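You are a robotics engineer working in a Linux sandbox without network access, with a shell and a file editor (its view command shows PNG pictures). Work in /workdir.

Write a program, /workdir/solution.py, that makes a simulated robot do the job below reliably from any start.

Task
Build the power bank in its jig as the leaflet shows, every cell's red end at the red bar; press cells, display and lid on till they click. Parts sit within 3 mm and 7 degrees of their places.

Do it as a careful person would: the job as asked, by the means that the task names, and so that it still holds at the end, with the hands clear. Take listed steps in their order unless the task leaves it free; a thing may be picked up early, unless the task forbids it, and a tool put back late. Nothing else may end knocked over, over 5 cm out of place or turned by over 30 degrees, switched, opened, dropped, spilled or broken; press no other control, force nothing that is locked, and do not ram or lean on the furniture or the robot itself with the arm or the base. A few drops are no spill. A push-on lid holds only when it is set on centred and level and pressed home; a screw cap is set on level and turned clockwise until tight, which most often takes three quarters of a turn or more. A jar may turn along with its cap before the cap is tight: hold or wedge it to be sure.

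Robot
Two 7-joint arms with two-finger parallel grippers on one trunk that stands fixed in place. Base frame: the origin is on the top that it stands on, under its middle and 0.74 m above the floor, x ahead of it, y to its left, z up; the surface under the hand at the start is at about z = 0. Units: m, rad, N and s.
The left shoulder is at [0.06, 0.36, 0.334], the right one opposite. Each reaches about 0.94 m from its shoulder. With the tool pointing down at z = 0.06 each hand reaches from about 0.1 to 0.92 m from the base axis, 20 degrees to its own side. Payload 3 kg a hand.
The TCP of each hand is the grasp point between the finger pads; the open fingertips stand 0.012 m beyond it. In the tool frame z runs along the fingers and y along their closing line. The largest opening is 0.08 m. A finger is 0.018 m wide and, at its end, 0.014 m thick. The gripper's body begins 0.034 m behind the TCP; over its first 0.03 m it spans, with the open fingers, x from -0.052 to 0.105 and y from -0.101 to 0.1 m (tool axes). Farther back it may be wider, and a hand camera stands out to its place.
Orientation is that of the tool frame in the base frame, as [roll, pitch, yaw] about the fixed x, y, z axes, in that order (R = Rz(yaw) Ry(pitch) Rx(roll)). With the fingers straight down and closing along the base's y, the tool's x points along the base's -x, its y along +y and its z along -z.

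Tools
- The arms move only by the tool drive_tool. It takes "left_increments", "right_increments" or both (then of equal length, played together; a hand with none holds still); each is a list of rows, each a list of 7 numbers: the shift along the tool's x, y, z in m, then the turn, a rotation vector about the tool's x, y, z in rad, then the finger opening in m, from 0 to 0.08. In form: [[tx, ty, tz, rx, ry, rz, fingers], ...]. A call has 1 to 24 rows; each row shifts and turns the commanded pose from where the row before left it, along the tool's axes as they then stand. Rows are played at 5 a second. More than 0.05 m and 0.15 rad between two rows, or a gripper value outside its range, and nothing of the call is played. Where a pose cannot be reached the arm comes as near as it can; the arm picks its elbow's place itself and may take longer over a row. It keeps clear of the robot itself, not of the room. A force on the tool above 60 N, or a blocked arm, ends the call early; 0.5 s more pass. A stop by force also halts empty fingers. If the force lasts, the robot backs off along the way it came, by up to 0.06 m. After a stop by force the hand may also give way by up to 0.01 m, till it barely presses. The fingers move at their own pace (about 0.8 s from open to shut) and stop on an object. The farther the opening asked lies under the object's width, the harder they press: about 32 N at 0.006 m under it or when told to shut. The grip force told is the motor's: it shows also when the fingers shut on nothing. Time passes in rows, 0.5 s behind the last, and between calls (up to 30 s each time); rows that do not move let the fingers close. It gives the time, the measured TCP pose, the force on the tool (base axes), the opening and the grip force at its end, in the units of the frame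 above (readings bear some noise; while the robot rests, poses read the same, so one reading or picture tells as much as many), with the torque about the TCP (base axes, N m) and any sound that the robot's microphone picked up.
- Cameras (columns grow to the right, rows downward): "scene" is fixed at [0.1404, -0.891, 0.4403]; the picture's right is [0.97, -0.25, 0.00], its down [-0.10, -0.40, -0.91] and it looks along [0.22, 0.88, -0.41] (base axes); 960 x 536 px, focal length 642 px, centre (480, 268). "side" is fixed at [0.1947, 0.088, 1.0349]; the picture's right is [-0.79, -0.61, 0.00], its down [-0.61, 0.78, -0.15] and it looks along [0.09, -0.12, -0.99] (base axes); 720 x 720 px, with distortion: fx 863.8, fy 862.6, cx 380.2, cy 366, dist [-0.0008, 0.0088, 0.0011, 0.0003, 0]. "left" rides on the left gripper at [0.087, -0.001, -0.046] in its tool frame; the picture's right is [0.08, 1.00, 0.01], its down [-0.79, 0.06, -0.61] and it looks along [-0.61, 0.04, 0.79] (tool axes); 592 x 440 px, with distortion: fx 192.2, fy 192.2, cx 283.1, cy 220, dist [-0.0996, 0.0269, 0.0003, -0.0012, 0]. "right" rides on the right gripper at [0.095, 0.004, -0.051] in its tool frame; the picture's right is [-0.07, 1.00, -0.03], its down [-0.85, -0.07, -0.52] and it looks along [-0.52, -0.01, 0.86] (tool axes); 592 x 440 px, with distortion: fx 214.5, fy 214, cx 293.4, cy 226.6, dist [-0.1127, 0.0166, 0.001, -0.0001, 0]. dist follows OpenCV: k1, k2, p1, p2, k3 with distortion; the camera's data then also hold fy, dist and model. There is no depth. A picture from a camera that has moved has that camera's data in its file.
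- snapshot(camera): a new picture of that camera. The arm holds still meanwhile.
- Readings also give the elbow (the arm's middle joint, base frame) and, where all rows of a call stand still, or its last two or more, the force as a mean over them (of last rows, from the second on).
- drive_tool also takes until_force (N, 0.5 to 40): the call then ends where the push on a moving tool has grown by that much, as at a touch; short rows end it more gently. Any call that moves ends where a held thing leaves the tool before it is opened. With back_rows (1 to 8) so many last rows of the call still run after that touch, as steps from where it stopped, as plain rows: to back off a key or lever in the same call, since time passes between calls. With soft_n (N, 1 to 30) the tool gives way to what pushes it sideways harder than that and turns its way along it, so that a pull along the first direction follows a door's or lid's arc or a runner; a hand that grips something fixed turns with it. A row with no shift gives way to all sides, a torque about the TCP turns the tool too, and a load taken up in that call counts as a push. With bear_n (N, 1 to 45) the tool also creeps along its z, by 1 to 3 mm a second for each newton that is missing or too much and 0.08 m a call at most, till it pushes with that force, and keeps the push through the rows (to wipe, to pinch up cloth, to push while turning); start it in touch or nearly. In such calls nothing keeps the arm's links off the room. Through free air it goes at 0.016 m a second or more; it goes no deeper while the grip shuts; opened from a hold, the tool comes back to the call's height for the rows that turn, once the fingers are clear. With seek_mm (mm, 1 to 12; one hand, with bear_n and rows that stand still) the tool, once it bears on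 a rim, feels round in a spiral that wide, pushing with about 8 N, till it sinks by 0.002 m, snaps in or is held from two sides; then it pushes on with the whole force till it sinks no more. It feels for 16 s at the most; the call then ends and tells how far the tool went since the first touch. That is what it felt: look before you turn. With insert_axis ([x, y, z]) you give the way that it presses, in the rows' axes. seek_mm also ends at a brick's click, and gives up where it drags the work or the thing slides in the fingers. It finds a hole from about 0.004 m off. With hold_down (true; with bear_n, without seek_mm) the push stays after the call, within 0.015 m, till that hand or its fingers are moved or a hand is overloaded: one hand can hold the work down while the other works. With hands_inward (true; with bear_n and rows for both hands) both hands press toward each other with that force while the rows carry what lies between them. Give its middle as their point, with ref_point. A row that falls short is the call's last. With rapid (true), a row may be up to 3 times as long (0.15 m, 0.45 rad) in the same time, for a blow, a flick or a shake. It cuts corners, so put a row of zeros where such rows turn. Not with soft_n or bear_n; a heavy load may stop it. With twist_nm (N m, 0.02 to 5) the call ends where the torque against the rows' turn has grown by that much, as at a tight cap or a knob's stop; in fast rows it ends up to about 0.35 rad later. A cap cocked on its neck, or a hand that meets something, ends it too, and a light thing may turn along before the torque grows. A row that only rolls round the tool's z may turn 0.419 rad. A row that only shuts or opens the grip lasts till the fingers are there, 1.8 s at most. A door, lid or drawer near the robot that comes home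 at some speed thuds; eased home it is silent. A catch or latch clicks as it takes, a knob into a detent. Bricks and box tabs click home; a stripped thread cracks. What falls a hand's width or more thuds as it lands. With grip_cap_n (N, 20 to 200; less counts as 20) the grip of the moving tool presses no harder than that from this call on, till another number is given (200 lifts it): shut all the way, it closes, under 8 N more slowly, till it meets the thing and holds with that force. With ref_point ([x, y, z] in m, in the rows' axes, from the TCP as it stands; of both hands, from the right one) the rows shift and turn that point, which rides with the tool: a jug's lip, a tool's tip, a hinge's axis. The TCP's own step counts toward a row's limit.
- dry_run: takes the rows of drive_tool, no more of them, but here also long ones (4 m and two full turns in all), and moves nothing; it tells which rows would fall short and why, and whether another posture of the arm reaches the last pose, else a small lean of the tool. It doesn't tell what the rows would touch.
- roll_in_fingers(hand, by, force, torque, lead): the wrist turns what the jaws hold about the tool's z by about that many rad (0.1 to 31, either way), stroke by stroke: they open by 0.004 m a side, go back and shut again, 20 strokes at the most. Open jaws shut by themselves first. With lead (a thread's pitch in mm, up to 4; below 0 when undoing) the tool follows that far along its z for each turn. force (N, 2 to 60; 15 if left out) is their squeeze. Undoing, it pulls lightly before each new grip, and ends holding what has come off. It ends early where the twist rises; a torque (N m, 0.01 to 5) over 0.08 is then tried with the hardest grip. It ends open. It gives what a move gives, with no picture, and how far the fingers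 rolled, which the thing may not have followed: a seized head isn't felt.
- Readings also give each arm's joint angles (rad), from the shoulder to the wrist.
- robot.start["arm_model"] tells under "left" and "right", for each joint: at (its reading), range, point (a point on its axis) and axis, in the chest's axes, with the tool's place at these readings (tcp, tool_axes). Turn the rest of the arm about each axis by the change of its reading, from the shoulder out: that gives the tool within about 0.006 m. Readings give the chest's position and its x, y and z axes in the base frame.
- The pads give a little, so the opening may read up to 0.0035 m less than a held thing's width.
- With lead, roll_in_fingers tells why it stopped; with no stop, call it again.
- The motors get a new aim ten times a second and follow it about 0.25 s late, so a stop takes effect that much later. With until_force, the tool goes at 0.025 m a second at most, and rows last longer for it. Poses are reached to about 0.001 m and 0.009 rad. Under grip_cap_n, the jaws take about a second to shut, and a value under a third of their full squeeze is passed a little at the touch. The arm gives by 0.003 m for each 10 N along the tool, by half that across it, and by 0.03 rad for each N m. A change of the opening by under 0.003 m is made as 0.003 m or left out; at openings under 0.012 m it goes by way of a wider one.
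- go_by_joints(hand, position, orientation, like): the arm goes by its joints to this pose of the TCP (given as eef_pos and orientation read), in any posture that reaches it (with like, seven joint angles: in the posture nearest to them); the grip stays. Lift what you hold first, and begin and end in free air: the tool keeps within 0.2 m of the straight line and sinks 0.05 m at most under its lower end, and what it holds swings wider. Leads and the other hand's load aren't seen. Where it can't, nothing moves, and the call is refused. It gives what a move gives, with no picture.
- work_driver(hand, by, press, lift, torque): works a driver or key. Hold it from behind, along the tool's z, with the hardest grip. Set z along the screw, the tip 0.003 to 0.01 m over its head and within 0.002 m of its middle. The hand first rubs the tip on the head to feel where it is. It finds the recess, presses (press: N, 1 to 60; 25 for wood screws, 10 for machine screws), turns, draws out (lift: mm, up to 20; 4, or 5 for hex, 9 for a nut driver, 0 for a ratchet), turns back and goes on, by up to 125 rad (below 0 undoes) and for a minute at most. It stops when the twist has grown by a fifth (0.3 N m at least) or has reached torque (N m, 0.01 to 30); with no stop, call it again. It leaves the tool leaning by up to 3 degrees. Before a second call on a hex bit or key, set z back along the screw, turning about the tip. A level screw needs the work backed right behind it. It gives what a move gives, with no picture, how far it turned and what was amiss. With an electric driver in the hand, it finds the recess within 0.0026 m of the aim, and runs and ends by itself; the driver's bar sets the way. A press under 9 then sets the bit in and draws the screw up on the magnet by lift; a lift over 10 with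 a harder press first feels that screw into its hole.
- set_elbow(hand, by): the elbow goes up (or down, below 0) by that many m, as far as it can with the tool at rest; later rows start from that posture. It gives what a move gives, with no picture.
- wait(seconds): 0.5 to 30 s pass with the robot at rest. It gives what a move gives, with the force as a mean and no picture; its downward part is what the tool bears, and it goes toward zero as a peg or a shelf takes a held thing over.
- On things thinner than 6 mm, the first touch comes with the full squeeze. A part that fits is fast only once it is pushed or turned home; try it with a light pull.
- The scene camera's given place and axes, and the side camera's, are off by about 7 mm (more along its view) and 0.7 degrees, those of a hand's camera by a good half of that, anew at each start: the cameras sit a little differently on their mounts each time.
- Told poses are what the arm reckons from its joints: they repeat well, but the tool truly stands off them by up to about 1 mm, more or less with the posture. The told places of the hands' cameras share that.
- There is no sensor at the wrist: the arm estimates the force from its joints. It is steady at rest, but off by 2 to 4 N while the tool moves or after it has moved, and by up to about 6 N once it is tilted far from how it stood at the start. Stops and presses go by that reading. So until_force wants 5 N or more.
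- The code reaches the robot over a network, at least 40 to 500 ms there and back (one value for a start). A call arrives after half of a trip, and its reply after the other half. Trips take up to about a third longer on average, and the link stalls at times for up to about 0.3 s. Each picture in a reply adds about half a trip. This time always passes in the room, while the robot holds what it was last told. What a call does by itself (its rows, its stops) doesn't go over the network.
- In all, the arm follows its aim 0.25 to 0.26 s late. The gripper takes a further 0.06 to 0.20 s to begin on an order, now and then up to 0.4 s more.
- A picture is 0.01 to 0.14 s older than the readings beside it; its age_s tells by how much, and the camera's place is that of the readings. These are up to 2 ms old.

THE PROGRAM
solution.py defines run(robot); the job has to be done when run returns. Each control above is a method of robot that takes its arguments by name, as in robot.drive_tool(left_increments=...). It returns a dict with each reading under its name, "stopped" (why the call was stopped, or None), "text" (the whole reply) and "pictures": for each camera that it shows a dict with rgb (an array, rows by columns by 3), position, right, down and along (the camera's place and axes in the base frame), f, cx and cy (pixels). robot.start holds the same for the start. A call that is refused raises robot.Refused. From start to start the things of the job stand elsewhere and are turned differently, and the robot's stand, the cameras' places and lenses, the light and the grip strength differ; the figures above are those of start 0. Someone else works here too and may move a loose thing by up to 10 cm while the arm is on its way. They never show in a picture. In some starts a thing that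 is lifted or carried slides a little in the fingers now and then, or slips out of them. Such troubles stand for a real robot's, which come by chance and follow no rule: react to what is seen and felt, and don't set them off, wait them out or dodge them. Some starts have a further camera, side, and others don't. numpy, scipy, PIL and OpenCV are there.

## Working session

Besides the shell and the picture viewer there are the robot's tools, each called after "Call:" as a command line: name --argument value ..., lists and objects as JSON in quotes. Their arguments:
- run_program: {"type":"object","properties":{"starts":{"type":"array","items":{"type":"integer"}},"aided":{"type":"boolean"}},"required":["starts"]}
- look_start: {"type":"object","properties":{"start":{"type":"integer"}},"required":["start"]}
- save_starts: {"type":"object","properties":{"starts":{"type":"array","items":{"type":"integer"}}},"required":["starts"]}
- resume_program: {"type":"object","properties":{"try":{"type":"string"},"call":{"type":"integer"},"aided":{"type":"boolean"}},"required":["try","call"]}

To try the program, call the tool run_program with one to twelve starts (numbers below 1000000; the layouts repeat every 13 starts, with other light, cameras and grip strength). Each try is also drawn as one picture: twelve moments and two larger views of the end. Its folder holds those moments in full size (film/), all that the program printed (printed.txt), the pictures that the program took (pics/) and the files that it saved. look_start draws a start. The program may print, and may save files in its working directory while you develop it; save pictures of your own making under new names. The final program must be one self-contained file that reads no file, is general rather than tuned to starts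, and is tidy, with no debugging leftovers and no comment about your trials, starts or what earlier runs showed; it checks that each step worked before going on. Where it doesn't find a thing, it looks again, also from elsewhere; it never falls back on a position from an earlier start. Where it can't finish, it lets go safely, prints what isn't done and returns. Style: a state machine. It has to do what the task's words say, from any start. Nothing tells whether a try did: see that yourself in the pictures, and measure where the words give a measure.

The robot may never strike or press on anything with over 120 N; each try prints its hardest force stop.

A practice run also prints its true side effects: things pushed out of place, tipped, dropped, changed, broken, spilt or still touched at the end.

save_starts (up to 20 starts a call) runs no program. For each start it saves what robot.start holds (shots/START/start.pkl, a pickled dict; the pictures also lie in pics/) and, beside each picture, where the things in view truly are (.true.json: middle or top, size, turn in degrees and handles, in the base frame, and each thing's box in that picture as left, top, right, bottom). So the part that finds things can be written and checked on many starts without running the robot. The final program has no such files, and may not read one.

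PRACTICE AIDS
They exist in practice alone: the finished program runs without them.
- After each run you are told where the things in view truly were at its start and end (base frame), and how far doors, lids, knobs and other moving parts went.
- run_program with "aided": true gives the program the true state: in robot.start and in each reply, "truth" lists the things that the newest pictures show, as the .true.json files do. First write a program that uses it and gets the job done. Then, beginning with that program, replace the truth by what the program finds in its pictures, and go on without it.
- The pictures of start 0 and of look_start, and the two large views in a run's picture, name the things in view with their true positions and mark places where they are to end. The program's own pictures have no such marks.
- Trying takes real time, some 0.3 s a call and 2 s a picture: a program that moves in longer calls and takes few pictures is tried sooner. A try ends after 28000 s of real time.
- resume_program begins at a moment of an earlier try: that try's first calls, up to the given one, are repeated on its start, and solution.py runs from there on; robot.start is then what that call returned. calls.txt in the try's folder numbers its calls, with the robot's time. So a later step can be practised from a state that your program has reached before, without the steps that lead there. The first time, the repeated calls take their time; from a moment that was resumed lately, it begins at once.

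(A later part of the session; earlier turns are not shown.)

```bash
cd /workdir && cat src/f_bench.py
```

```text
# ----------------------------------------------------------------------------------------- the bench

KIT = {"lid": 1, "shell": 1, "board": 1, "strap": 1, "cell": 6, "red bar": 1, "black bar": 1, "port plate": 1,
       "display": 1, "reflector": 1, "button": 1}
AMPLE = 9.5     # clearance beyond which more doesn't matter
STRIKES = 4     # after so many doubts a thing that seems to lie at some place is no longer believed in


def skin(boxes, spacing):
    """Points on the faces of boxes."""
    points = []
    for low, high in boxes:
        lines = [np.linspace(a, b, int(np.ceil((b - a) / spacing)) + 1) for a, b in zip(low, high)]
        grid = np.stack(np.meshgrid(*lines), -1).reshape(-1, 3)
        points.append(grid[((grid == low) | (grid == high)).any(1)])
    return np.concatenate(points)


FINGER_SKIN = np.r_[skin(finger_boxes(2)[:2], 2.7), skin(finger_boxes(2)[2:], 5)]
HAND_BOXES = np.array([((-26, -103, -65), (26, 103, -33)), ((-34, -105, -140), (34, 105, -65)),
                       ((-52, -28, -80), (0, 28, -34)), ((0, -12, -95), (80, 12, -50)), ((66, -23, -75), (114, 23, -31)),
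                       ((-48, -48, -170), (48, 48, -105)), ((-65, -65, -300), (65, 65, -170))])
HAND_SKIN = skin(HAND_BOXES, 14)


def hand_points(gap):
    return np.r_[FINGER_SKIN + np.outer(np.sign(FINGER_SKIN[:, 1]), Y) * (gap / 2 - 1), HAND_SKIN]


def hand_at(tool, gap, margin=5):
    """A hand as a thing for the other one to keep off."""
    s = Shape(0)
    for low, high in np.r_[finger_boxes(gap), HAND_BOXES + margin * np.array([[-1], [1]])]:
        s.solid(low, high)
    return Thing("hand", tool, 1, s.done())


class Bench:
    """What is known of the bench: fixtures to keep off, the jig, loose parts and those that are built in."""

    def __init__(self, arms):
        self.level, self.scale, self.jig = -4.0, 1.0, None
        self.fixtures = [Thing("trunk", np.eye(4), 1)] + [Thing("foot", pose(arm.shoulder * (1, 1, 0)), 1) for arm in arms]
        self.loose, self.built = [], []
        self.plan = None    # the last plan of the whole bench
        self.doubted = []   # things that a close look or the fingers didn't bear out, once for each doubt
        self.earlier = []   # pictures of the jig after the last step: what they show there is no lost part

    @property
    def parts(self):
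        return ([self.jig] if self.jig else []) + self.built + self.loose

    def clearance(self, points, without=None, hands=()):
        columns = np.ascontiguousarray(points.T)
        low, high = columns.min(1), columns.max(1)
        least = min(AMPLE, low[2] - self.level)
        for thing in (*self.fixtures, *(without.besides(self.parts) if without else self.parts), *hands):
            corners, margin = thing.corners(), max(least, 0)
            start, end = corners.min(0) - margin, corners.max(0) + margin
            if (end > low).all() and (start < high).all():
                near = ((columns > start[:, None]) & (columns < end[:, None])).all(0)
                least = thing.distances(points[near]).min(initial=least) if near.any() else least
        return least

    def find_fixtures(self, plan):
        """The leaflet stands at the back, and the bench ends square to it."""
        pattern, yaws = PATTERNS["leaflet"]
        for at, yaw, _ in plan.matches(pattern, 1, yaws, 0.45):
            if at[0] > 330 and abs(at[1]) < 330:
                leaflet = Thing("leaflet", pose((*at[:2], self.level + 2), yaw * Z) @ pose(turn=LEAFLET[2] * X), 1)
                fit(leaflet, plan.views, stiffness((10, 10, 3), (1e-4, 1e-4, 0.03)), reaches=(10, 6, 3))
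                row = leaflet.pose @ pose(turn=-LEAFLET[2] * X)
                along = carry(inverse(row), plan.bare_spots(1))[:, 0]
                counts, ends = np.histogram(along, np.arange(300, 900, 5))
                end = ends[np.argmax(counts <= 0.15 * counts.max())]
                self.fixtures[3:] = [leaflet, Thing("neighbours", row @ pose(end * X), 1)]
                return
        raise Setback("the leaflet isn't in sight")

    def blank_known(self, plan, things):
        leaflet, neighbours = self.fixtures[3:]
        plan.erase(leaflet.place([(side * x, y, 0) for side in (1, -1) for x, y in ((216, -12), (260, 700))]))
        plan.erase(neighbours.place([(x, y, 0) for x in (-8, 900) for y in (-900, 900)]))
        plan.erase(neighbours.place([(x, y, 0) for x in (-WORK_PLACE, -2000) for y in (-900, 900)]), (WHITE, BLACK, BLUE))
        for post in self.fixtures[:3]:
            plan.erase(post.place(np.c_[circle(80), np.zeros(12)]))
        for side in itertools.product((1, -1), repeat=2) if self.jig else ():
            corner = [(x * side[0], y * side[1], 0) for x, y in ((96, 44), (96, 55), (114, 55), (114, 36), (100, 36))]
            plan.erase(self.jig.place(corner), (WHITE,))
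        for thing in things:
            plan.erase(thing.corners(1))

    def find_jig(self, plan):
        self.blank_known(plan, ())
        for jig, share in sightings("jig", plan, (0.93, 0.97, 1.01, 1.05, 1.09), self.level, tries=3)[:1]:
            if share > 0.4:
                self.jig = jig
                self.measure()

    def measure(self):
        self.scale = self.jig.scale
        self.level = self.jig.pose[2, 3] - self.scale * JIG_PLATE[2]

    def rested(self, thing):
        """The thing's pose, levelled and no lower than the bench top."""
        at = levelled(thing)
        foot = carry(at, thing.scale * skin(thing.shape.solids, 1e3))[:, 2].min()
        return raised(at, max(0, self.level - foot))

    def missing(self, kind):
        return KIT[kind] - sum(thing.kind == kind for thing in self.parts)

    def credit(self, thing, views):
        """How well the pictures bear out a newly found thing; 0 if it can't be there or too little of it shows."""
        leaflet, neighbours = self.fixtures[3:5]
        strikes = sum(old.kind == thing.kind and np.linalg.norm(old.middle - thing.middle) < 12
                      and old.upright == thing.upright for old in self.doubted)
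        own = thing.kind == "cell" or neighbours.local(thing.middle)[0] > -WORK_PLACE
        printed = leaflet.distances(thing.middle[None])[0] < 6
        solids = thing.shape.solids
        points, core = thing.place(skin(solids, 4)), thing.place(skin((solids + solids.mean(1, keepdims=True)) / 2, 4))
        gaps, depths = (np.min([other.distances(at) for other in self.parts], axis=0) for at in (points, core))
        foot = points[:, 2].min() - self.level
        rests = -4 < foot and (foot < 17 or gaps.min() < 4) and max(np.mean(gaps < -0.5), np.mean(depths < -0.5)) < 0.15
        near = nearest_views(views, thing.middle)
        share, count = agreement(thing, near, self.parts)
        shows = count > 0.4 * agreement(thing, near)[1] and likeness(thing, near, self.parts) > -0.3
        new = self.jig.distances(points).min() > 25 or agreement(thing, self.earlier, self.parts)[0] < 0.55 * share
        return share * (strikes < STRIKES and own and not printed and rests and shows and new)

    def find_parts(self, plan):
        """Adds those of the missing parts that the plan's pictures show upright and clear of the others."""
        for kind in filter(self.missing, KIT):
            self.blank_known(plan, self.built + self.loose)
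            level = self.level + (7 if kind in ("board", "strap") else 4)
            for thing, share in sightings(kind, plan, (self.scale,), level, self.parts, self.missing(kind) + 8):
                if self.missing(kind) and share > 0.25:
                    near = nearest_views(plan.views, thing.middle)
                    slide_lengthwise(thing, near, self.parts)
                    thing.pose = levelled(best_fit([thing], near, self.parts)[0])
                    self.loose += [thing] * int(self.credit(thing, plan.views) > SURE)

    def find_stray(self, last, views, within):
        """A lost part as the pictures show it, on any face and on top of other things too; None if they don't."""
        plans, rated = [Plan(views, self.level + height) for height in (5, 15, 25, 35)], []
        for plan in plans:
            self.blank_known(plan, [thing for thing in self.parts if thing.kind == last.kind])
        for found in strays(last, plans, within, self.parts):
            found.pose = levelled(found)
            thing = Thing(found.kind, found.pose, found.scale, None if found.upright else FALLEN_SHAPES.get(found.kind))
            if self.credit(thing, views) > SURE:
                squarely = not thing.leans or abs(thing.pose[2, 2]) < 0.01
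                rated.append((evidence(found, nearest_views(views, found.middle), self.parts) * (1 + 0.1 * squarely), thing))
        return max(rated, key=lambda entry: entry[0], default=(0, None))[1]

    def forget_moved(self, views):
        """Strikes off the loose things that the pictures should show and don't."""
        for thing in list(self.loose):
            near = [view for view in nearest_views(views, thing.middle, 3) if unit(view.eye - thing.middle)[2] > 0.8]
            share, count = agreement(thing, near, self.parts)
            if share < 0.25 and count > 0.7 * agreement(thing, near)[1]:
                self.loose.remove(thing)

    def in_the_way(self, part):
        """The loose things that lie where a part is to come down."""
        points = part.place(skin([(part.shape.low - 3, part.shape.high + (3, 3, 15))], 3))
        points = np.r_[points, part.place(np.c_[(spots := area(*part.shape.high[:2])), np.full(len(spots), 4)])]
        return [thing for thing in self.loose if thing.distances(points).min() < 0]

    def free_places(self, part, suits=bool):
        """Poses, well apart, in which a part can be laid on the bare top and then suits, the handiest first."""
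        bare = self.plan.maps[TOP] > 0.5
        laid = part if part.fallen else part.at(pose(turn=heading(part.pose[:3, 0]) * Z))
        laid = part.at(pose(-np.r_[laid.middle[:2], laid.corners()[:, 2].min()]) @ laid.pose)
        half = np.maximum(part.shape.size / 2 + 8, 28)
        footprint = laid.place(part.shape.middle + skin([(-half, half)], 9)) * (1, 1, 0)
        spots, given = self.plan.bare_spots(10), [part.middle]
        cramped = sum(np.maximum(310 - np.linalg.norm(spots - foot.pose[:3, 3], axis=1), 0) for foot in self.fixtures[1:3])
        remote = np.linalg.norm((spots - (330, np.clip(part.middle[1], -250, 250), 0)) * (2, 1, 0), axis=1)
        for spot in spots[np.argsort(remote + 5 * cramped)]:
            for turn in (0, 0.7, -0.7, 1.4, -1.4) if np.linalg.norm(given - spot, axis=1).min() > 60 else ():
                shift = pose((*spot[:2], self.level), turn * Z)
                at, under = shift @ laid.pose, carry(shift, footprint)
                if bare[self.plan.index(under[:, :2])].all() and self.clearance(under + 9 * Z, part) > 8 and suits(part.at(at)):
                    given.append(spot)
                    yield at
                    break


# --------------------------------------------------------------------------------- grips and seats

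# Where the fingertips end, the line they close along, the part's width there, the room left on each side,
# how much the grip is frowned on, how far the hand may be rolled, and the side of the part that it comes from.
Grip = namedtuple("Grip", "at across width room cost roll side", defaults=[0, 1, Z])
BAR_GRIPS = [Grip((x, 0, BAR[2] - 4.8), Y, 2 * BAR[1], 6, abs(x) / 40) for x in (0, 20, -20, 36, -36, 54, -54)]
GRIPS = {
    "shell": [Grip((bay_x(3), 0, 6.5), X, PITCH + 2 * RIB[0], 1.8)],
    "red bar": BAR_GRIPS,
    "black bar": BAR_GRIPS,
    "board": [Grip((13, np.mean(SOCKET[2:4]), 5.0), Y, SOCKET[3] - SOCKET[2] + 2 * SOCKET[4], 3)],
    "port plate": [Grip((0, 0, PLATE[2] - 4.8), X, 2 * PLATE[0], 6, roll=0.12),
                   Grip((0, 0, PLATE[2] - 6), Y, 2 * PLATE[1], 4, 3, roll=0)],
    "cell": [Grip((0, 0, z), Y, 2 * CELL[1], 4, z / 6) for z in (1.5, 4)]
            + [Grip((0, y, -3), X, 2 * CELL[0], 3, 1.2 + abs(y) / 40) for y in (0, 14, -14, 26, -26)],
    "strap": [Grip((x, 0, z), Y, 2 * STRAP[1], 3, abs(x) / 40 + z + 0.8) for x in (0, 20, -20) for z in (-0.8, 0.9)],
    "button": [Grip((0, 0, BUTTON[1] - depth), Y, 2 * BUTTON[0], room, 5.8 - depth) for depth, room in ((5.8, 3), (4.2, 3), (2.6, 2))],
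    "reflector": [Grip((0, 0, REFLECTOR[1] - depth), Y, 2 * REFLECTOR[0], room, 8 - 2 * depth) for depth, room in ((4, 3), (2.3, 2))],
    "display": [Grip((0, 0, DISPLAY[2] - 3), Y, 2 * DISPLAY[1], 3), Grip((0, 0, DISPLAY[2] - 4), X, 2 * DISPLAY[0], 3, 0.5),
                Grip((0, 0, DISPLAY[2] - 2), Y, 2 * DISPLAY[1], 2, 4)],
    "lid": [Grip((0, 0, HANDLE[3] - depth), Y, 2 * HANDLE[2], room, 4 - depth) for depth, room in ((4, 6), (0, 4))],
}
# Grips on parts that have fallen over. They leave the top free for the other hand.
RESCUE_BAR = [Grip((x, 0.35 * way, BAR[2] / 2), Z, BAR[2], 3, abs(abs(x) - 45) / 10, 0, way * Y)
              for way in (1, -1) for x in (45, -45, 58, -58, 30, -30)]
RESCUE_GRIPS = {
    "red bar": RESCUE_BAR,
    "black bar": RESCUE_BAR,
    "port plate": [Grip((0.35 * way, 0, z), Y, 2 * PLATE[1], 3, (4 - z) / 7, 0, way * X) for way in (1, -1) for z in (4, -2)],
    "button": [Grip((-2.5, 0, -2.5), Y, 2 * BUTTON[0], 3, side=X), Grip((0, 0, 5), Y, 2 * BUTTON[0], 3, side=-Z)],
    "reflector": [Grip((-3, 0, -4.5), Y, 2 * REFLECTOR[0], 3, side=X), Grip((0, 0, 4), Y, 2 * REFLECTOR[0], 3, side=-Z)],
    "display": [Grip((way * (DISPLAY[0] - 6), 0, -4.5), Y, 2 * DISPLAY[1], 3, side=way * X) for way in (1, -1)]
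               + [Grip((0, way * (DISPLAY[1] - 7), -4.5), X, 2 * DISPLAY[0], 3, side=way * Y) for way in (1, -1)]
               + [Grip((0, 0, 4), Y, 2 * DISPLAY[1], 3, side=-Z), Grip((0, 0, 4), X, 2 * DISPLAY[0], 3, side=-Z)],
}
# Turns about the tool's x and y, and how far off the middle the part lies till the fingers close and sweep it there.
LEANS = [(0, 0, 0), (0, 0.2, 0), (0, 0.35, 0), (0, 0.5, 0), (0.12, 0, 0), (0, 0.62, 0), (0, 0.75, 0), (0.2, 0, 0),
         (0.28, 0, 0), (0.35, 0, 0), (0.42, 0, 0)]
ROUGH_LEANS = LEANS + [(0, pitch, sweep) for pitch in (0, 0.5, 0.75, 0.85, 0.92) for sweep in (14, -14, 28, -28)]
SQUARE_LEANS = [lean for lean in LEANS if lean[0] == 0]
STABLE = [kind for kind in KIT if kind not in ("red bar", "black bar", "port plate")]   # these stand on the bare top

# Turns that leave a part as it was.
SPINS = [pose(turn=turn * Z) for turn in turns(360, 10)]
SAME = {"cell": [pose(turn=turn * Y) for turn in (0, 0.3, -0.3, 0.6, -0.6, 0.9, -0.9)], "button": SPINS,
        "reflector": SPINS, "strap": SPINS[::18], "display": SPINS[::18]}

# A part, the part it sits in and where, how far above its seat it can first touch, and how far above it may end.
Step = namedtuple("Step", "kind base at entry slack")
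STEPS = [Step("shell", "jig", (0, 0, 0), 7, 2.5),
         Step("red bar", "shell", (BAYS_X, 34.1, SHELL[4]), 11, 5.5),
         Step("black bar", "shell", (BAYS_X, -34.1, SHELL[4]), 11, 5.5),
         Step("board", "shell", (66.5, 0, LEDGE[4]), 6, 2.3),
         Step("port plate", "shell", (90.2, 0, SHELL[4]), 11, 5.5),
         *[Step("cell", "shell", (bay_x(bay), 0, SHELL[4] + CELL[0]), 17, 4.5) for bay in range(6)],
         Step("strap", "shell", (BAYS_X, 0, SHELL[4] + 2 * CELL[0]), 3, 1.5),
         Step("display", "board", (*DISPLAY_AT, BOARD[2]), 3, 1.5),
         Step("reflector", "board", (*LAMP_AT, BOARD[2]), 3, 1.7),
         Step("button", "board", (*SWITCH_AT, SWITCH[1]), 6, 2.2),
         Step("lid", "shell", (0, 0, SHELL[2]), 15, 2.8)]
# Where the parts that click home are pressed, and with what gap between the fingers.
PRESSES = {"cell": [((0, 0, CELL[0]), 22)], "display": [((0, 0, DISPLAY[2]), 0)],
           "lid": [((0, 0, HANDLE[4]), 0), ((-68, 0, LID[2]), 40), ((68, 0, LID[2]), 52)]}
CELL_REST = 6.0     # how far above its seat a cell lies till it is pressed
LET_GO = 2.0        # how far each finger opens to leave a part

# A way to move a part: the tool's poses at both ends, the part's pose in the tool's axes,
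# and how far above its seat the fingers have to let go.
Move = namedtuple("Move", "cost arm grip pick place hold drop")


def tool_in(grip, scale, flip, roll, pitch, sweep):
    """The tool's pose in the axes of the gripped part. The more it leans, the nearer to their corner the pads grip."""
    pivot = pose(scale * np.array(grip.at) + 3 * grip.side)
    pivot[:3, :3] = np.c_[np.cross(grip.side, flip * grip.across), flip * grip.across, -grip.side]
    return pivot @ pose(turn=(roll, pitch, 0)) @ pose((6 * pitch, sweep, 3 - TIP))


def pinches(part):
    """Grips from straight above on a fallen part, however it lies."""
    up, shape, grips = part.pose[2, :3], part.shape, []
    for along in np.eye(3)[np.abs(up) < 0.7]:
        across, section = unit(np.cross(up, along)), shape.size * (1 - along)
        width, height = np.abs(across) @ section, np.abs(up) @ section
        shifts = (0, 0.25, -0.25, 0.45, -0.45) if along @ shape.size > 18 else (0,)
        least = height / 2 + 1.5 if part.kind in ROUND and along[2] else 2.5
        for shift, depth in itertools.product(shifts, {min(depth, height - 1.5) for depth in (least, height / 2 + 1.5, height)}):
            at = shape.middle + shift * along * shape.size + (height / 2 - depth) * up
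            grips.append(Grip(at, across, width, 3, abs(shift) + 1 - depth / height, 0.12, up))
    return [grip for grip in grips if part.scale * grip.width < WIDEST - 8]


def bite(part, grip):
    """How far the part reaches in between the fingers."""
    return part.scale * ((np.where(CORNERS, part.shape.high, part.shape.low) - grip.at) @ grip.side).max()


def opening_for(grip, scale):
    return min(scale * grip.width + 2 * grip.room, WIDEST)


def moves(bench, arms, part, seat, leans=LEANS, grips=None, hands=()):
    """Ways to take a part, to a seat if one is given, with the hand clear of everything else; roomy, upright ones first."""
    def at_pick(tool, grip):
        points = hand_points(opening_for(grip, part.scale))
        room = min(bench.clearance(carry(backed(tool, back), points), part, hands) for back in (0, 12))
        room = room if room < 0.8 or part.distances(carry(tool, points)).min() > 0.3 else 0
        return (np.inf if room < 0.8 else 0.3 * max(0, 1 - room / 4)), 0

    def at_seat(tool, grip):
        points = carry(tool, hand_points(part.scale * grip.width + LET_GO))
        drop, most = (CELL_REST, 11) if part.kind == "cell" else (0, 2)
        while drop < most and (room := bench.clearance(points + drop * Z, part)) < 0.1:
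            drop += max(0.1 - room, 0.2, drop / 12)
        return (np.inf if drop >= most else 0.1 * drop), drop

    def options(at, tool, grip, judge):
        found = {arm: [] for arm in arms}
        for same in SAME.get(part.kind, SPINS[:1]):
            placed = at @ same @ tool
            strains = {arm: arm.strain(placed) for arm in arms}
            cost, drop = judge(placed, grip) if min(strains.values()) < 1 else (np.inf, 0)
            for arm in arms:
                if strains[arm] < 1 and cost < np.inf:
                    found[arm].append((cost + strains[arm] + 2 * angle_between(placed[:3, 2], -Z), placed, drop))
        return {arm: sorted(entries, key=lambda entry: entry[0]) for arm, entries in found.items()}

    grips, known, cramped = grips or (pinches(part) if part.fallen else GRIPS[part.kind]), {}, []
    for rank, (roll, pitch, sweep) in enumerate(leans):
        found = []
        usable = [grip._replace(room=grip.room + abs(sweep)) for grip in grips if roll <= grip.roll]
        for grip, flip, sign in itertools.product(usable, (1, -1), (1, -1) if roll or pitch else (1,)):
            picks = options(part.pose, tool_in(grip, part.scale, flip, sign * roll, sign * pitch, sweep), grip, at_pick)
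            if any(picks.values()):
                square = tool_in(grip, part.scale, flip, 0, sign * pitch, 0)
                places = picks if seat is None else known.get(square.tobytes()) or options(seat, square, grip, at_seat)
                known[square.tobytes()] = places
                for arm in arms:
                    cost = rank + grip.cost + max(0, -arm.side * part.middle[1]) / 150
                    found += [Move(cost + first + second, arm, grip, pick, place, inverse(square), drop)
                              for first, pick, _ in picks[arm][:6] for second, place, drop in places[arm][:1]]
        found.sort(key=lambda move: move.cost)
        cramped += [move for move in found if move.arm.cramped(move.pick)][:10]
        yield from [move for move in found if not move.arm.cramped(move.pick)][:10]
    yield from cramped


def meeting_pose(bench, giver, grip):
    """Where a fallen part is held out: with the gripped side toward its own arm and the top toward the other."""
    outward, up = unit(grip.side - Z), X if grip.side[2] else unit(grip.side + Z)
    at = pose((380, 0, bench.level + (200 if grip.side[2] else 130)))
    at[:3, :3] = np.c_[giver.side * Y, Z, giver.side * X] @ np.array([outward, up, np.cross(outward, up)])
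    return at


def takeovers(bench, taker, part, seat, offer, margin=5):
    """Ways to take a part on to its seat from the hand that holds it out."""
    giver = hand_at(offer.place, part.scale * offer.grip.width, margin)
    return moves(bench, [taker], part, seat, SQUARE_LEANS, GRIPS[part.kind], [giver])


def rescues(bench, arms, part, seat):
    """Ways to pick up a fallen part and to hold it out so that the other hand can take it, the best first."""
    found = []
    for arm, grip in itertools.product(arms, RESCUE_GRIPS[part.kind]):
        if part.pose[2, :3] @ grip.side > 0.3:
            found += itertools.islice(moves(bench, [arm], part, meeting_pose(bench, arm, grip), ROUGH_LEANS, [grip]), 6)
    rated = []
    for offer in sorted(found, key=lambda move: move.cost)[:14]:
        onward = takeovers(bench, arms[offer.arm is arms[0]], part.at(offer.place @ offer.hold), seat, offer, 7.5)
        rated += [offer._replace(cost=offer.cost + move.cost) for move in itertools.islice(onward, 1)]
    yield from sorted(rated, key=lambda move: move.cost)


def drags(bench, arms, part):
    """Ways to set the shut fingertips on a part and to draw it to where it can be gripped."""
    def clear(points, shift, least):
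        return all(bench.clearance(points + share * shift, part) > least for share in np.linspace(0.1, 1, 10))

    def frees(shift):
        there = part.at(pose(0.8 * shift) @ part.pose)
        return clear(part.place(skin(part.shape.solids, 3)) + Z, shift, -0.3) and any(moves(bench, arms, there, None, LEANS[:4]))

    up = part.pose[2, :3]
    top = part.shape.middle + (np.abs(up) @ part.shape.size / 2 + 1) * up
    touches = [Grip(top + off * np.cross(up, across), across, 0, 0, abs(off) / 6, 0, up)
               for across in circle(1)[:6] @ part.pose[:2, :3] for off in (0, 6, -6)]
    shifts = list(itertools.islice(filter(frees, (np.r_[way, 0] for far in (22, 36, 50) for way in circle(far))), 6))
    for move in moves(bench, arms, part, None, LEANS, touches) if shifts else ():
        for shift in [shift for shift in shifts if clear(carry(move.pick, hand_points(0)), shift, 0.8)][:1]:
            yield move._replace(place=pose(shift) @ move.pick)
```

```bash
cd /workdir && cat src/e_arm.py src/d_find.py
```

```text
# ------------------------------------------------------------------------------------------ the arms

DOWN = pose(turn=np.pi * Y)     # fingers down, camera toward the robot
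TIP = 12.0                      # from the TCP to the fingertips
WIDEST = 80.0
WRIST_MIDDLE, WRIST_RANGE = 0.785, 2.86
WRIST_BACK, WRIST_ASIDE = 207.0, 88.0
ROOMY = 218.0                   # from the shoulder to the wrist
PLAIN_POSTURE = np.array([0.3, -0.7, 0, 2.7, 0, 1.14, 0])
TOUCH = 6.0                     # N


def tool_pose(at, yaw=0.0, pitch=0.0):
    return pose(at, yaw * Z) @ DOWN @ pose(turn=pitch * Y)


def backed(tool, by):
    return tool @ pose(-by * Z)


class Setback(Exception):
    """Something didn't go as planned; the step is taken up again from a fresh look."""


class Arm:
    def __init__(self, robot, name):
        start = robot.start
        chest = pose(1000 * np.array(start["chest position"]))
        chest[:3, :3] = np.array(start["chest axes"]).T
        self.robot, self.name, self.rig = robot, name, Rig(start["arm_model"][name], chest)
        self.clicked = False
        self.read(start)
        self.aim, self.opening = self.told, min(self.gap, WIDEST)
        self.shoulder = self.rig.chain(self.joints)[1][1]
        self.side = np.sign(self.shoulder[1])
        self.looks = 0
        self.view(start["pictures"][name])

    def read(self, reply):
        def reading(key):
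            return np.array(reply[f"{self.name}_{key}"], float)

        self.told = pose(1000 * reading("eef_pos"), Rotation.from_euler("xyz", reading("orientation")).as_rotvec())
        self.joints, self.force, self.gap = reading("joint angles"), reading("wrist_force"), 1000 * reading("finger_gap")
        self.text = reply.get("text", "")
        self.stopped = reply.get("stopped") or ("out of reach" if "out of reach" in self.text else None)
        self.clicked |= any(sound in str(reply.get("heard")) for sound in ("snap", "click"))

    @property
    def pose(self):
        return self.rig.true_pose(self.told, self.joints)

    def grips(self, width):
        return max(0.3, width - 4) < self.gap < width + 2.5

    @property
    def twisted(self):
        elbow_axis = self.rig.chain(self.joints)[0][3]
        return np.abs(self.joints[[0, 2, 4]]).max() > 1.6 or abs(elbow_axis[2]) > 0.45

    def tool_at(self, joints):
        return self.rig.chain(joints)[2] @ inverse(self.rig.chain(self.joints)[2]) @ self.told

    def back_to_plain(self, step):
        """Postures, at most a step apart, that lead from this one to the plain one."""
        return np.linspace(self.joints, PLAIN_POSTURE, int(np.abs(self.joints - PLAIN_POSTURE).max() / step) + 3)

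    def take_postures(self, postures):
        """Goes through the postures. Tells whether the robot took them all."""
        for joints in postures:
            tool = self.tool_at(joints)
            try:
                self.read(self.robot.go_by_joints(hand=self.name, position=(tool[:3, 3] / 1000).tolist(), like=joints.tolist(),
                                                  orientation=Rotation.from_matrix(tool[:3, :3]).as_euler("xyz").tolist()))
            except self.robot.Refused:
                return False
            self.aim = self.told
            if self.stopped:
                raise Setback(f"the {self.name} arm was stopped: {self.stopped}")
        return True

    def view(self, picture):
        """The camera's place is told more finely than the tool's, so the offset between the two is averaged."""
        view = View(picture, self.rig, self.joints, self.gap)
        self.looks += 1
        self.rig.camera = nudged(self.rig.camera, difference(inverse(self.told) @ view.told, self.rig.camera) / self.looks)
        return view

    def look(self):
        return self.view(self.robot.snapshot(camera=self.name)["pictures"][self.name])

    def eye_at(self, place, yaw, pitch, distance=0):
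        """The tool pose from which the camera faces a place at this distance."""
        camera = tool_pose((0, 0, 0), yaw, pitch) @ self.rig.camera
        return tool_pose(place - carry(camera, distance * Z), yaw, pitch)

    def sees(self, tool, place):
        """Whether the camera has a place well inside its picture and above the fingers."""
        right, down, along = carry(inverse(tool @ self.rig.camera), place)
        return abs(right) < along and -0.8 * along < down < 0.25 * along

    def easy_yaw(self, at):
        """The yaw at which the wrist is in the middle of its range."""
        return heading(at - self.shoulder) - self.side * WRIST_MIDDLE

    def coordinates(self, tool):
        """A tool pose as place, lean and the yaw to which the wrist has to be wound."""
        lean = turn_between(-Z, tool[:3, 2])
        easy = self.easy_yaw(tool[:3, 3])
        return np.r_[tool[:3, 3], lean, easy + wrapped(heading(-(pose(turn=-lean) @ tool)[:3, 0]) - easy)]

    def span(self, tool):
        """How far the wrist is from the shoulder with the elbow at the top."""
        x, y, z = (backed(tool, WRIST_BACK)[:3, 3] - self.shoulder) @ tool[:3, :3]
        return np.hypot(np.hypot(x, y) - WRIST_ASIDE, z)

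    def cramp(self, tools):
        """How much too near the wrist comes to the shoulder at these poses, so that the elbow has to swing aside."""
        return max(0, *(ROOMY - self.span(tool) for tool in tools))

    def cramped(self, tool):
        """Whether that is so at a pose or on the way out of it."""
        return self.cramp([tool, backed(tool, max(0, 70 - tool[2, 3]))]) > 0

    def strain(self, tool):
        """How awkward a pose is for the arm; over 1 it is out of the question."""
        wound = abs(self.coordinates(tool)[6] - self.easy_yaw(tool[:3, 3])) / (WRIST_RANGE - 0.25)
        return max(wound, abs(self.span(tool) - 445) / 260, (50 - self.side * tool[1, 3]) / 320) ** 3

    def between(self, start, stops, stride, turn=0.14):
        """Poses that lead from start through the stops, at most stride and turn apart."""
        poses = []
        for a, b in itertools.pairwise(map(self.coordinates, [start, *stops])):
            way = b - a
            count = max(np.linalg.norm(way[:3]) / stride, (np.linalg.norm(way[3:6]) + abs(way[6])) / turn)
            for at in np.linspace(a, b, int(np.ceil(count - 1e-6)) + 1)[1:]:
                poses.append(pose(at[:3], at[3:6]) @ tool_pose((0, 0, 0), at[6]))
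        return poses

    def rows(self, poses):
        """The rows that lead through the poses, rounded as the robot rounds them, and where they end."""
        rows, aim = [], self.aim
        for target in poses:
            row = np.r_[difference(inverse(aim) @ target, np.eye(4)), self.opening]
            rows.append((row / (1000, 1000, 1000, 1, 1, 1, 1000)).round(4).tolist())
            aim = aim @ pose(1000 * np.array(rows[-1][:3]), rows[-1][3:6])
        return {f"{self.name}_increments": rows}, aim

    def reaches(self, *stops):
        poses = self.between(self.aim, stops, 900, 2.0) or [self.aim]
        return not any("fall short" in key for key in self.robot.dry_run(**self.rows(poses[:24])[0]))

    def feel(self, *stops, stride=45, opening=None, rest=0, **options):
        """Drives through the stops and rests for so many rows. Returns why it was stopped, if it was."""
        if opening is not None:
            self.opening = float(np.clip(opening, 0, WIDEST))
        poses = self.between(self.aim, stops, stride)
        poses += [stops[-1] if stops else self.aim] * max(rest, not poses)
        for first in range(0, len(poses), 24):
            rows, self.aim = self.rows(poses[first:first + 24])
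            self.read(self.robot.drive_tool(**rows, **options))
            if "on the row's line" in self.text:
                way = unit(poses[-1][:3, 3] - poses[0][:3, 3])
                self.aim = pose(way * dot(way, difference(self.pose, self.aim)[:3])) @ self.aim
            elif self.stopped or "bear_n" in options:
                self.aim = self.pose
            if self.stopped:
                break
        return self.stopped

    def drive(self, *stops, **options):
        if self.feel(*stops, **options):
            raise Setback(f"the {self.name} arm was stopped: {self.stopped}")

    def home_in(self, target, points, tolerance, tries=4):
        """Comes down on a pose till these points of the tool are within tolerance of their places, seen from above.

        The arm leaves out tiny steps, so each try starts with a hop.
        """
        for attempt in range(tries):
            self.drive(nudged(target, np.array([0, 0, 5, 0, 0, 0.025])), raised(target, 2.5), target, rest=1)
            off = np.linalg.norm((carry(self.pose, points) - carry(target, points))[:, :2], axis=1).max()
            self.aim = nudged(self.aim, difference(self.pose, target) * (1 if off > 0.8 else 0.5))
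            if off < tolerance:
                return
        if off > 2:
            raise Setback(f"the {self.name} arm doesn't get to its place")


# ---------------------------------------------------------------------------------- finding things

PLAN_LOW, PLAN_HIGH, GRAIN = (10, -700), (760, 700), 1.6
SURE = 0.45     # the agreement at which a thing counts as seen


def ramp(value, start, end):
    return np.clip((value - start) / (end - start), 0, 1)


def colour_maps(rgb):
    """How well each pixel passes for each colour, from 0 to 1. TOP is the bench top's colour."""
    hue, strength, light = cv2.split(cv2.cvtColor(np.maximum(rgb, 0).astype(np.float32), cv2.COLOR_RGB2HSV))

    def hued(start, end, soft):
        return ramp(np.abs((hue - (start + end) / 2 + 180) % 360 - 180), (end - start) / 2 + soft, (end - start) / 2)

    return {WHITE: ramp(strength, 0.32, 0.2) * ramp(light, 65, 100),
            BLACK: ramp(light, 115, 30),
            RED: hued(-15, 26, 8) * ramp(strength, 0.4, 0.55) * ramp(light, 40, 60),
            BLUE: hued(198, 235, 10) * ramp(strength, 0.3, 0.45),
            YELLOW: hued(35, 58, 6) * ramp(strength, 0.45, 0.65),
            WOOD: hued(12, 50, 10) * ramp(strength, 0.15, 0.25) * ramp(strength, 0.6, 0.5),
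            TOP: hued(115, 185, 10) * ramp(strength, 0.12, 0.22) * ramp(light, 30, 50)}


class Plan:
    """The bench from straight above, put together from pictures, as a map for each colour."""

    def __init__(self, views, level):
        self.views, self.level = views, level
        eyes = np.array([view.eye for view in views])
        reaches = 1.6 * (eyes[:, 2:] - level)
        self.low = np.maximum((eyes[:, :2] - reaches).min(0), PLAN_LOW)
        self.size = np.int32((np.minimum((eyes[:, :2] + reaches).max(0), PLAN_HIGH) - self.low) / GRAIN)
        total, green, weight = (np.zeros((*self.size, *depth), np.float32) for depth in ((3,), (), ()))
        for view, reach in zip(views, reaches):
            low, high = self.index(view.eye[:2] - reach), self.index(view.eye[:2] + reach)
            for row in range(low[0], high[0], 64):
                strip = np.s_[row:min(row + 64, high[0] + 1), low[1]:high[1] + 1]
                places = self.places(np.dstack(np.mgrid[strip]))
                pixels, seen = view.project(places)
                steep = (seen & ~view.covered(places)) * unit(view.eye - places)[..., 2] ** 16
                colours = view.colours(pixels) * steep[..., None]
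                total[strip] += colours
                green[strip] += colours @ view.rig.green
                weight[strip] += steep
        rgb = total / np.maximum(weight, 1e-30)[..., None]
        self.maps = colour_maps(rgb)
        self.maps[GREEN] = self.maps[TOP] * np.sqrt(ramp(green / (total[..., 1] + 1e-30), 0.03, 0.4))
        light = rgb.max(-1)
        around = cv2.morphologyEx(light, cv2.MORPH_CLOSE, np.ones((15, 15)))
        self.maps[BLACK] = ramp(light / (around + 1), 0.85, 0.6) * (weight > 0)

    def index(self, at):
        cell = np.rint((at - self.low) / GRAIN).astype(np.int32)
        return tuple(np.clip(cell[..., k], 0, self.size[k] - 1) for k in range(2))

    def places(self, cells):
        return np.insert(self.low + GRAIN * cells, 2, self.level, axis=-1)

    def bare_spots(self, stride):
        return self.places(stride * np.argwhere(self.maps[TOP][::stride, ::stride] > 0.5))

    def matches(self, pattern, scale, yaws, least=0.35):
        """Places and turns, best first, where the maps look like a pattern."""
        colour, _, points = pattern[0]
        centre = points.mean(0)
        size = np.abs(points - centre).max(0)
        stride = 3 if size.max() > 80 else 2 if size.max() > 20 else 1
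        near = cv2.blur(self.maps[colour], (2 * int(size.prod() ** 0.5 / GRAIN) + 1,) * 2)[::stride, ::stride] > 0.15
        cells, steps = stride * np.argwhere(near), np.array([self.size[1], 1])
        spots, starts, best, turn = self.places(cells), cells @ steps, np.zeros(len(cells)), np.zeros(len(cells))
        for yaw in yaws:
            axes, score = scale / GRAIN * pose(turn=yaw * Z)[:2, :2], np.zeros(len(cells))
            for colour, weight, points in pattern:
                offsets = np.rint((points - centre) @ axes.T).astype(int) @ steps
                score += weight * self.maps[colour].take(offsets[:, None] + starts, mode="clip").mean(0)
            turn[score > best], best = yaw, np.maximum(score, best)
        while len(best) and best.max() > least:
            i = best.argmax()
            at = pose(spots[i], turn[i] * Z)
            yield carry(at, np.r_[-scale * centre, 0]), turn[i], best[i]
            best[(np.abs((spots - spots[i]) @ at[:3, :2]) < np.maximum(9, 0.6 * size)).all(1)] = -1

    def erase(self, corners, colours=range(TOP)):
        outline = cv2.convexHull(np.rint((corners[:, :2] - self.low) / GRAIN).astype(np.int32)[:, ::-1].copy())
        for colour in colours:
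            cv2.fillConvexPoly(self.maps[colour], outline, 0)


def area(x, y, at=(0, 0)):
    """Points that fill a rectangle of these half sizes."""
    spans = [np.linspace(-half, half, int(np.clip(half / 2 + 1.6, 1, 9))) for half in (x, y)]
    return np.array(list(itertools.product(*spans))) + at


def border(x, y, beyond=0):
    """Points along the sides of a rectangle of these half sizes, or so far beyond them."""
    return np.array([point for side in (1, -1) for s in np.linspace(-0.9, 0.9, 5)
                     for point in ((side * (x + beyond), s * y), (s * x, side * (y + beyond)))])


def circle(radius):
    turns = np.arange(12) * np.pi / 6
    return radius * np.c_[np.cos(turns), np.sin(turns)]


def patch_of(colour, x, y, inset):
    inner = max(x - inset, 0), max(y - inset, 0)
    return [(colour, 1, border(*inner)), (colour, -1, border(*inner, 2 * inset))]


def turns(stop, step):
    return np.radians(np.arange(0, stop, step))


# What each thing looks like in a plan, as (colour, weight, points), and the turns that are tried.
PATTERNS = {
    "leaflet": ([(WHITE, 0.6, area(195, 0, (0, 7))), (WHITE, -0.6, area(195, 0, (0, -9)))]
                + [(WHITE, weight, area(0, 15, (side * x, 30))) for side in (1, -1)
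                   for weight, x in ((0.2, 203), (-0.2, 240))], turns(80, 2) - np.radians(130)),
    "jig": (patch_of(WOOD, *JIG_PLATE[:2], 6)
            + [(BLACK, 0.25, area(4, 1, (x, y))) for x in (-86, 86) for y in (-41.5, 41.5)], turns(180, 3)),
    "lid": (patch_of(BLUE, *LID[:2], 6) + [(BLUE, -0.4, area(30, 0))], turns(180, 4)),
    "shell": (patch_of(WHITE, *SHELL[:2], 5), turns(180, 4)),
    "board": ([(BLUE, 0.7, area(8, 20, (-9, 2))), (WHITE, 0.3, area(3, 10, (12, -9))), (BLUE, -1, border(25, 31))],
              turns(360, 8)),
    "strap": (patch_of(RED, *STRAP[:2], 4), turns(180, 4)),
    "cell": ([(RED, 0.5, area(5, 1, (0, 27))), (RED, -0.4, border(10, 5, 5) + (0, 27)), (TOP, 0.15, area(4, 22, (0, -6))),
              (GREEN, 0.45, area(4, 22, (0, -6))), (GREEN, -0.4, border(13, 37))], turns(360, 5)),
    "red bar": (patch_of(RED, *BAR[:2], 5), turns(180, 2)),
    "black bar": (patch_of(BLACK, *BAR[:2], 5), turns(180, 2)),
    "port plate": (patch_of(BLACK, *PLATE[:2], 5) + [(TOP, -0.4, area(0, PLATE[1] - 5))], turns(180, 4)),
    "display": ([(BLACK, 0.3, area(3, 8)), (WHITE, -0.5, area(3, 8)), (WHITE, 0.7, border(6.6, 12.5)),
                 (WHITE, -0.7, border(6.6, 12.5, 5))], turns(180, 9)),
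    "reflector": ([(WHITE, 1, circle(4)), (WHITE, -1, circle(11)), (BLUE, -0.3, circle(11))], turns(1, 1)),
    "button": ([(RED, 1, circle(2.5)), (RED, -1, circle(9)), (WHITE, -0.3, circle(9))], turns(1, 1)),
}
TWO_WAYS = ("jig", "lid", "shell", "red bar", "black bar", "port plate")    # a plan doesn't tell their ends apart
HALF_TURN = pose(turn=np.pi * Z)


def likeness(thing, views, others=()):
    """From -1 to 1: how well the colours at the thing's marks bear out which way round it is."""
    marks, votes = thing.shape.marks, []
    points = thing.place(marks[:, :3])
    for view in views if len(marks) else ():
        pixels, shows = view.project(points)
        shows &= (dot(marks[:, 3:6], unit(thing.local(view.eye) - marks[:, :3])) > 0.3) & ~view.behind_gripper(points)
        for other in thing.besides(others) if shows.any() else ():
            shows &= ~other.hides(points, view.eye, 0.3)
        maps = colour_maps(view.colours(pixels[None]))
        votes += [marks[i, 7] * (2 * maps[marks[i, 6]][0, i] - 1) for i in np.flatnonzero(shows)]
    return sum(votes) / (len(votes) + 1)


def nearest_views(views, at, count=8):
    showing = [view for view in views if view.project(at)[1] and not view.behind_gripper(at[None])[0]]
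    return sorted(showing, key=lambda view: np.linalg.norm(view.eye - at))[:count]


def levelled(thing):
    """The thing's pose without a turn that doesn't show or a tilt that is too slight to be real."""
    axes = thing.pose[:3, :3]
    if thing.kind == "cell":
        across = unit(np.cross(axes[:, 1], Z))
        axes = np.c_[across, axes[:, 1], np.cross(across, axes[:, 1])]
    elif thing.kind in ROUND and abs(axes[2, 2]) < 0.85:
        across = unit(np.cross(axes[:, 2], Z))
        axes = np.c_[np.cross(across, axes[:, 2]), across, axes[:, 2]]
    up = axes[2].copy()
    size, top = thing.shape.size, np.abs(up).argmax()
    up[(np.abs(up) * np.hypot(size, size[top]) < 3.6) & (np.arange(3) != top)] = 0
    axes = pose(turn=turn_between(axes @ up, Z))[:3, :3] @ axes
    return pose(thing.middle, Rotation.from_matrix(axes).as_rotvec()) @ pose(-thing.scale * thing.shape.middle)


def best_fit(guesses, views, others=(), tilt=0.1):
    """Fits rough guesses of one thing to the pictures. Returns the best one and its agreement."""
    rated = []
    for thing in guesses:
        near = nearest_views(views, thing.middle)
        if near:
            reaches = (8, 5, 3, 1.5, 1.5) if thing.radius > 90 else (3, 2, 1.5, 1.5)
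            if thing.radius <= 90:
                slide(thing, near[:6], lattice((6, 4), (6, 4), (6, 3), (0, 0), (0, 0), (0, 0)), others)
            fit(thing, near, stiffness((6, 6, 6), (tilt, tilt, 0.1)), others=others, reaches=reaches)
            share = agreement(thing, near, others)[0]
            rated.append((share + 0.5 * likeness(thing, views, others), share, thing))
    _, share, thing = max(rated, key=lambda entry: entry[0], default=(0, 0, guesses[0]))
    return thing, share


def sightings(kind, plan, scales, level, others=(), tries=6):
    """The things of a kind that the plan suggests, each with its agreement, best first."""
    pattern, yaws = PATTERNS[kind]
    found = []
    for at, yaw, score in itertools.islice(plan.matches(pattern, np.mean(scales), yaws), tries):
        ways = (np.eye(4), HALF_TURN) if kind in TWO_WAYS else (np.eye(4),)
        guesses = [Thing(kind, pose((*at[:2], level - SHAPES[kind].low[2]), yaw * Z) @ way, scale)
                   for scale in scales for way in ways]
        thing, share = best_fit(guesses, plan.views, others, tilt=0.005 if kind == "jig" else 0.15)
        found.append((share + score, thing, share))
    apart = []
    for _, thing, share in sorted(found, key=lambda entry: -entry[0]):
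        if all(np.linalg.norm(thing.middle - other.middle) > 12 for other, _ in apart):
            apart.append((thing, share))
    return apart


# Quarter turns from upright to the other ways in which a part can lie or lean, as far as their outlines differ.
FALLS = {"red bar": (X, -X, X / 3, -X / 3), "black bar": (X, -X, X / 3, -X / 3), "port plate": (Y, Y / 3, -Y / 3),
         "display": (2 * X, X, Y), "reflector": (X,), "button": (X,), "strap": (Y / 5,), "cell": (X / 4, -X / 4)}


def pattern_of(thing):
    """What a thing that lies at the origin looks like in a plan, and the turns to try."""
    point, _, out, colour = thing.shape.seen_from(thing.local(1e4 * Z))
    point, out = thing.place(point)[:, :2], unit(out @ thing.pose[:2, :3].T)
    return ([(own, sign * np.mean(colour == own), (point + by * out)[colour == own][::1 + len(point) // 35])
             for own in np.unique(colour) for sign, by in ((1, -1.5), (-1, 4))], turns(360, min(280 / thing.radius, 20)))


def evidence(thing, views, others=()):
    """The length of edge that the thing explains in a picture, beyond what chance would."""
    share, count = agreement(thing, views, others)
    return (share - 0.35 + 0.3 * min(likeness(thing, views, others), 0)) * count * thing.shape.usual_spacing / max(len(views), 1)


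def right_way_round(thing, views, others=(), tilt=1e-4):
    """Of the thing and its half turns, which have the same outline, the one that explains the most."""
    ways = [thing] + [thing.turned(np.pi * axis) for axis in ((X, Y, Z) if thing.fallen else (Z,))]
    for way in ways:
        fit(way, views, stiffness((2, 2, 2), (tilt, tilt, 0.1)), others=others, reaches=(2, 1.5, 1.5))
    return max(ways, key=lambda way: evidence(way, views, others) * (1.03 if way is thing else 1))


def ends_mistaken(part, views):
    """Whether a round part is the other way up than thought. The button has a dark socket, the reflector a cream lens."""
    votes = 0
    for view, out in itertools.product(views, (1, -1)):
        points = part.place(np.insert(np.r_[circle(0.8), circle(3.9)], 2, part.shape.high[2] * (out > 0), axis=1))
        pixels, shows = view.project(points)
        if shows.all() and unit(part.local(view.eye))[2] * out > 0.35 and not view.behind_gripper(points).any():
            (middle, _, _), (red, _, blue) = np.median(view.colours(pixels[None]).reshape(2, -1, 3), axis=1)
            if part.kind == "button":
                votes += out * np.sign(0.8 * red - middle)
            else:
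                votes += out * (-3 if 0.7 * red < blue < 0.895 * red else 1)
    return votes > 0


def guesses_at(last, plans, within, count=4):
    """Rough places of a lost part on each of its faces, by plans at several heights."""
    yield last
    for fall in (0 * X, *FALLS.get(last.kind, ())):
        rest = pose(turn=fall * np.pi / 2) @ pose(-last.scale * last.shape.middle)
        model = Thing(last.kind, rest, last.scale, FALLEN_SHAPES.get(last.kind))
        pattern, yaws = pattern_of(model) if np.abs(fall).max() > 0.5 else PATTERNS[last.kind]
        matches = [match for plan in plans for match in itertools.islice(plan.matches(pattern, last.scale, yaws, 0.15), 60)]
        taken = []
        for at, yaw, _ in sorted(matches, key=lambda match: -match[2]):
            apart = all(np.linalg.norm((at - old) * (1, 1, 0.4)) > 10 for old in taken)
            if apart and len(taken) < count and np.linalg.norm((at - last.middle)[:2]) < within:
                taken.append(at)
                for way in (0, np.pi):
                    placed = pose(at - model.corners()[:, 2].max() / 2 * Z, (yaw + way) * Z) @ rest
                    for shape in {model.shape, model.shape if fall.any() else SHAPES[last.kind]}:
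                        yield Thing(last.kind, placed, last.scale, shape)


def strays(last, plans, within, others=()):
    """Where and how a lost part may lie now. A bar's long edges look alike, so it is taken to have kept its heading."""
    for guess, tilt in itertools.product(guesses_at(last, plans, within), (1e-4, 0.2)):
        thing, views = guess.at(guess.pose), nearest_views(plans[0].views, guess.middle, 5)
        if tilt > 0.1:
            shake(thing, views, others)
        else:
            slide(thing, views, lattice((4.5, 3), (4.5, 3), (8, 4), (0, 0), (0, 0), (2 / thing.radius, 1)), others)
        fit(thing, views, stiffness((4, 4, 4), (tilt, tilt, 0.2)), others=others, reaches=(3, 2, 1.5))
        if len(views) > 1 and agreement(thing, views, others)[0] > 0.3:
            slide_lengthwise(thing, views, others)
            thing = right_way_round(thing, views, others, tilt)
            end_for_end = "bar" in last.kind and not thing.upright and thing.pose[:3, 0] @ last.pose[:3, 0] < 0
            yield thing.turned(np.pi * Y) if end_for_end else thing
```

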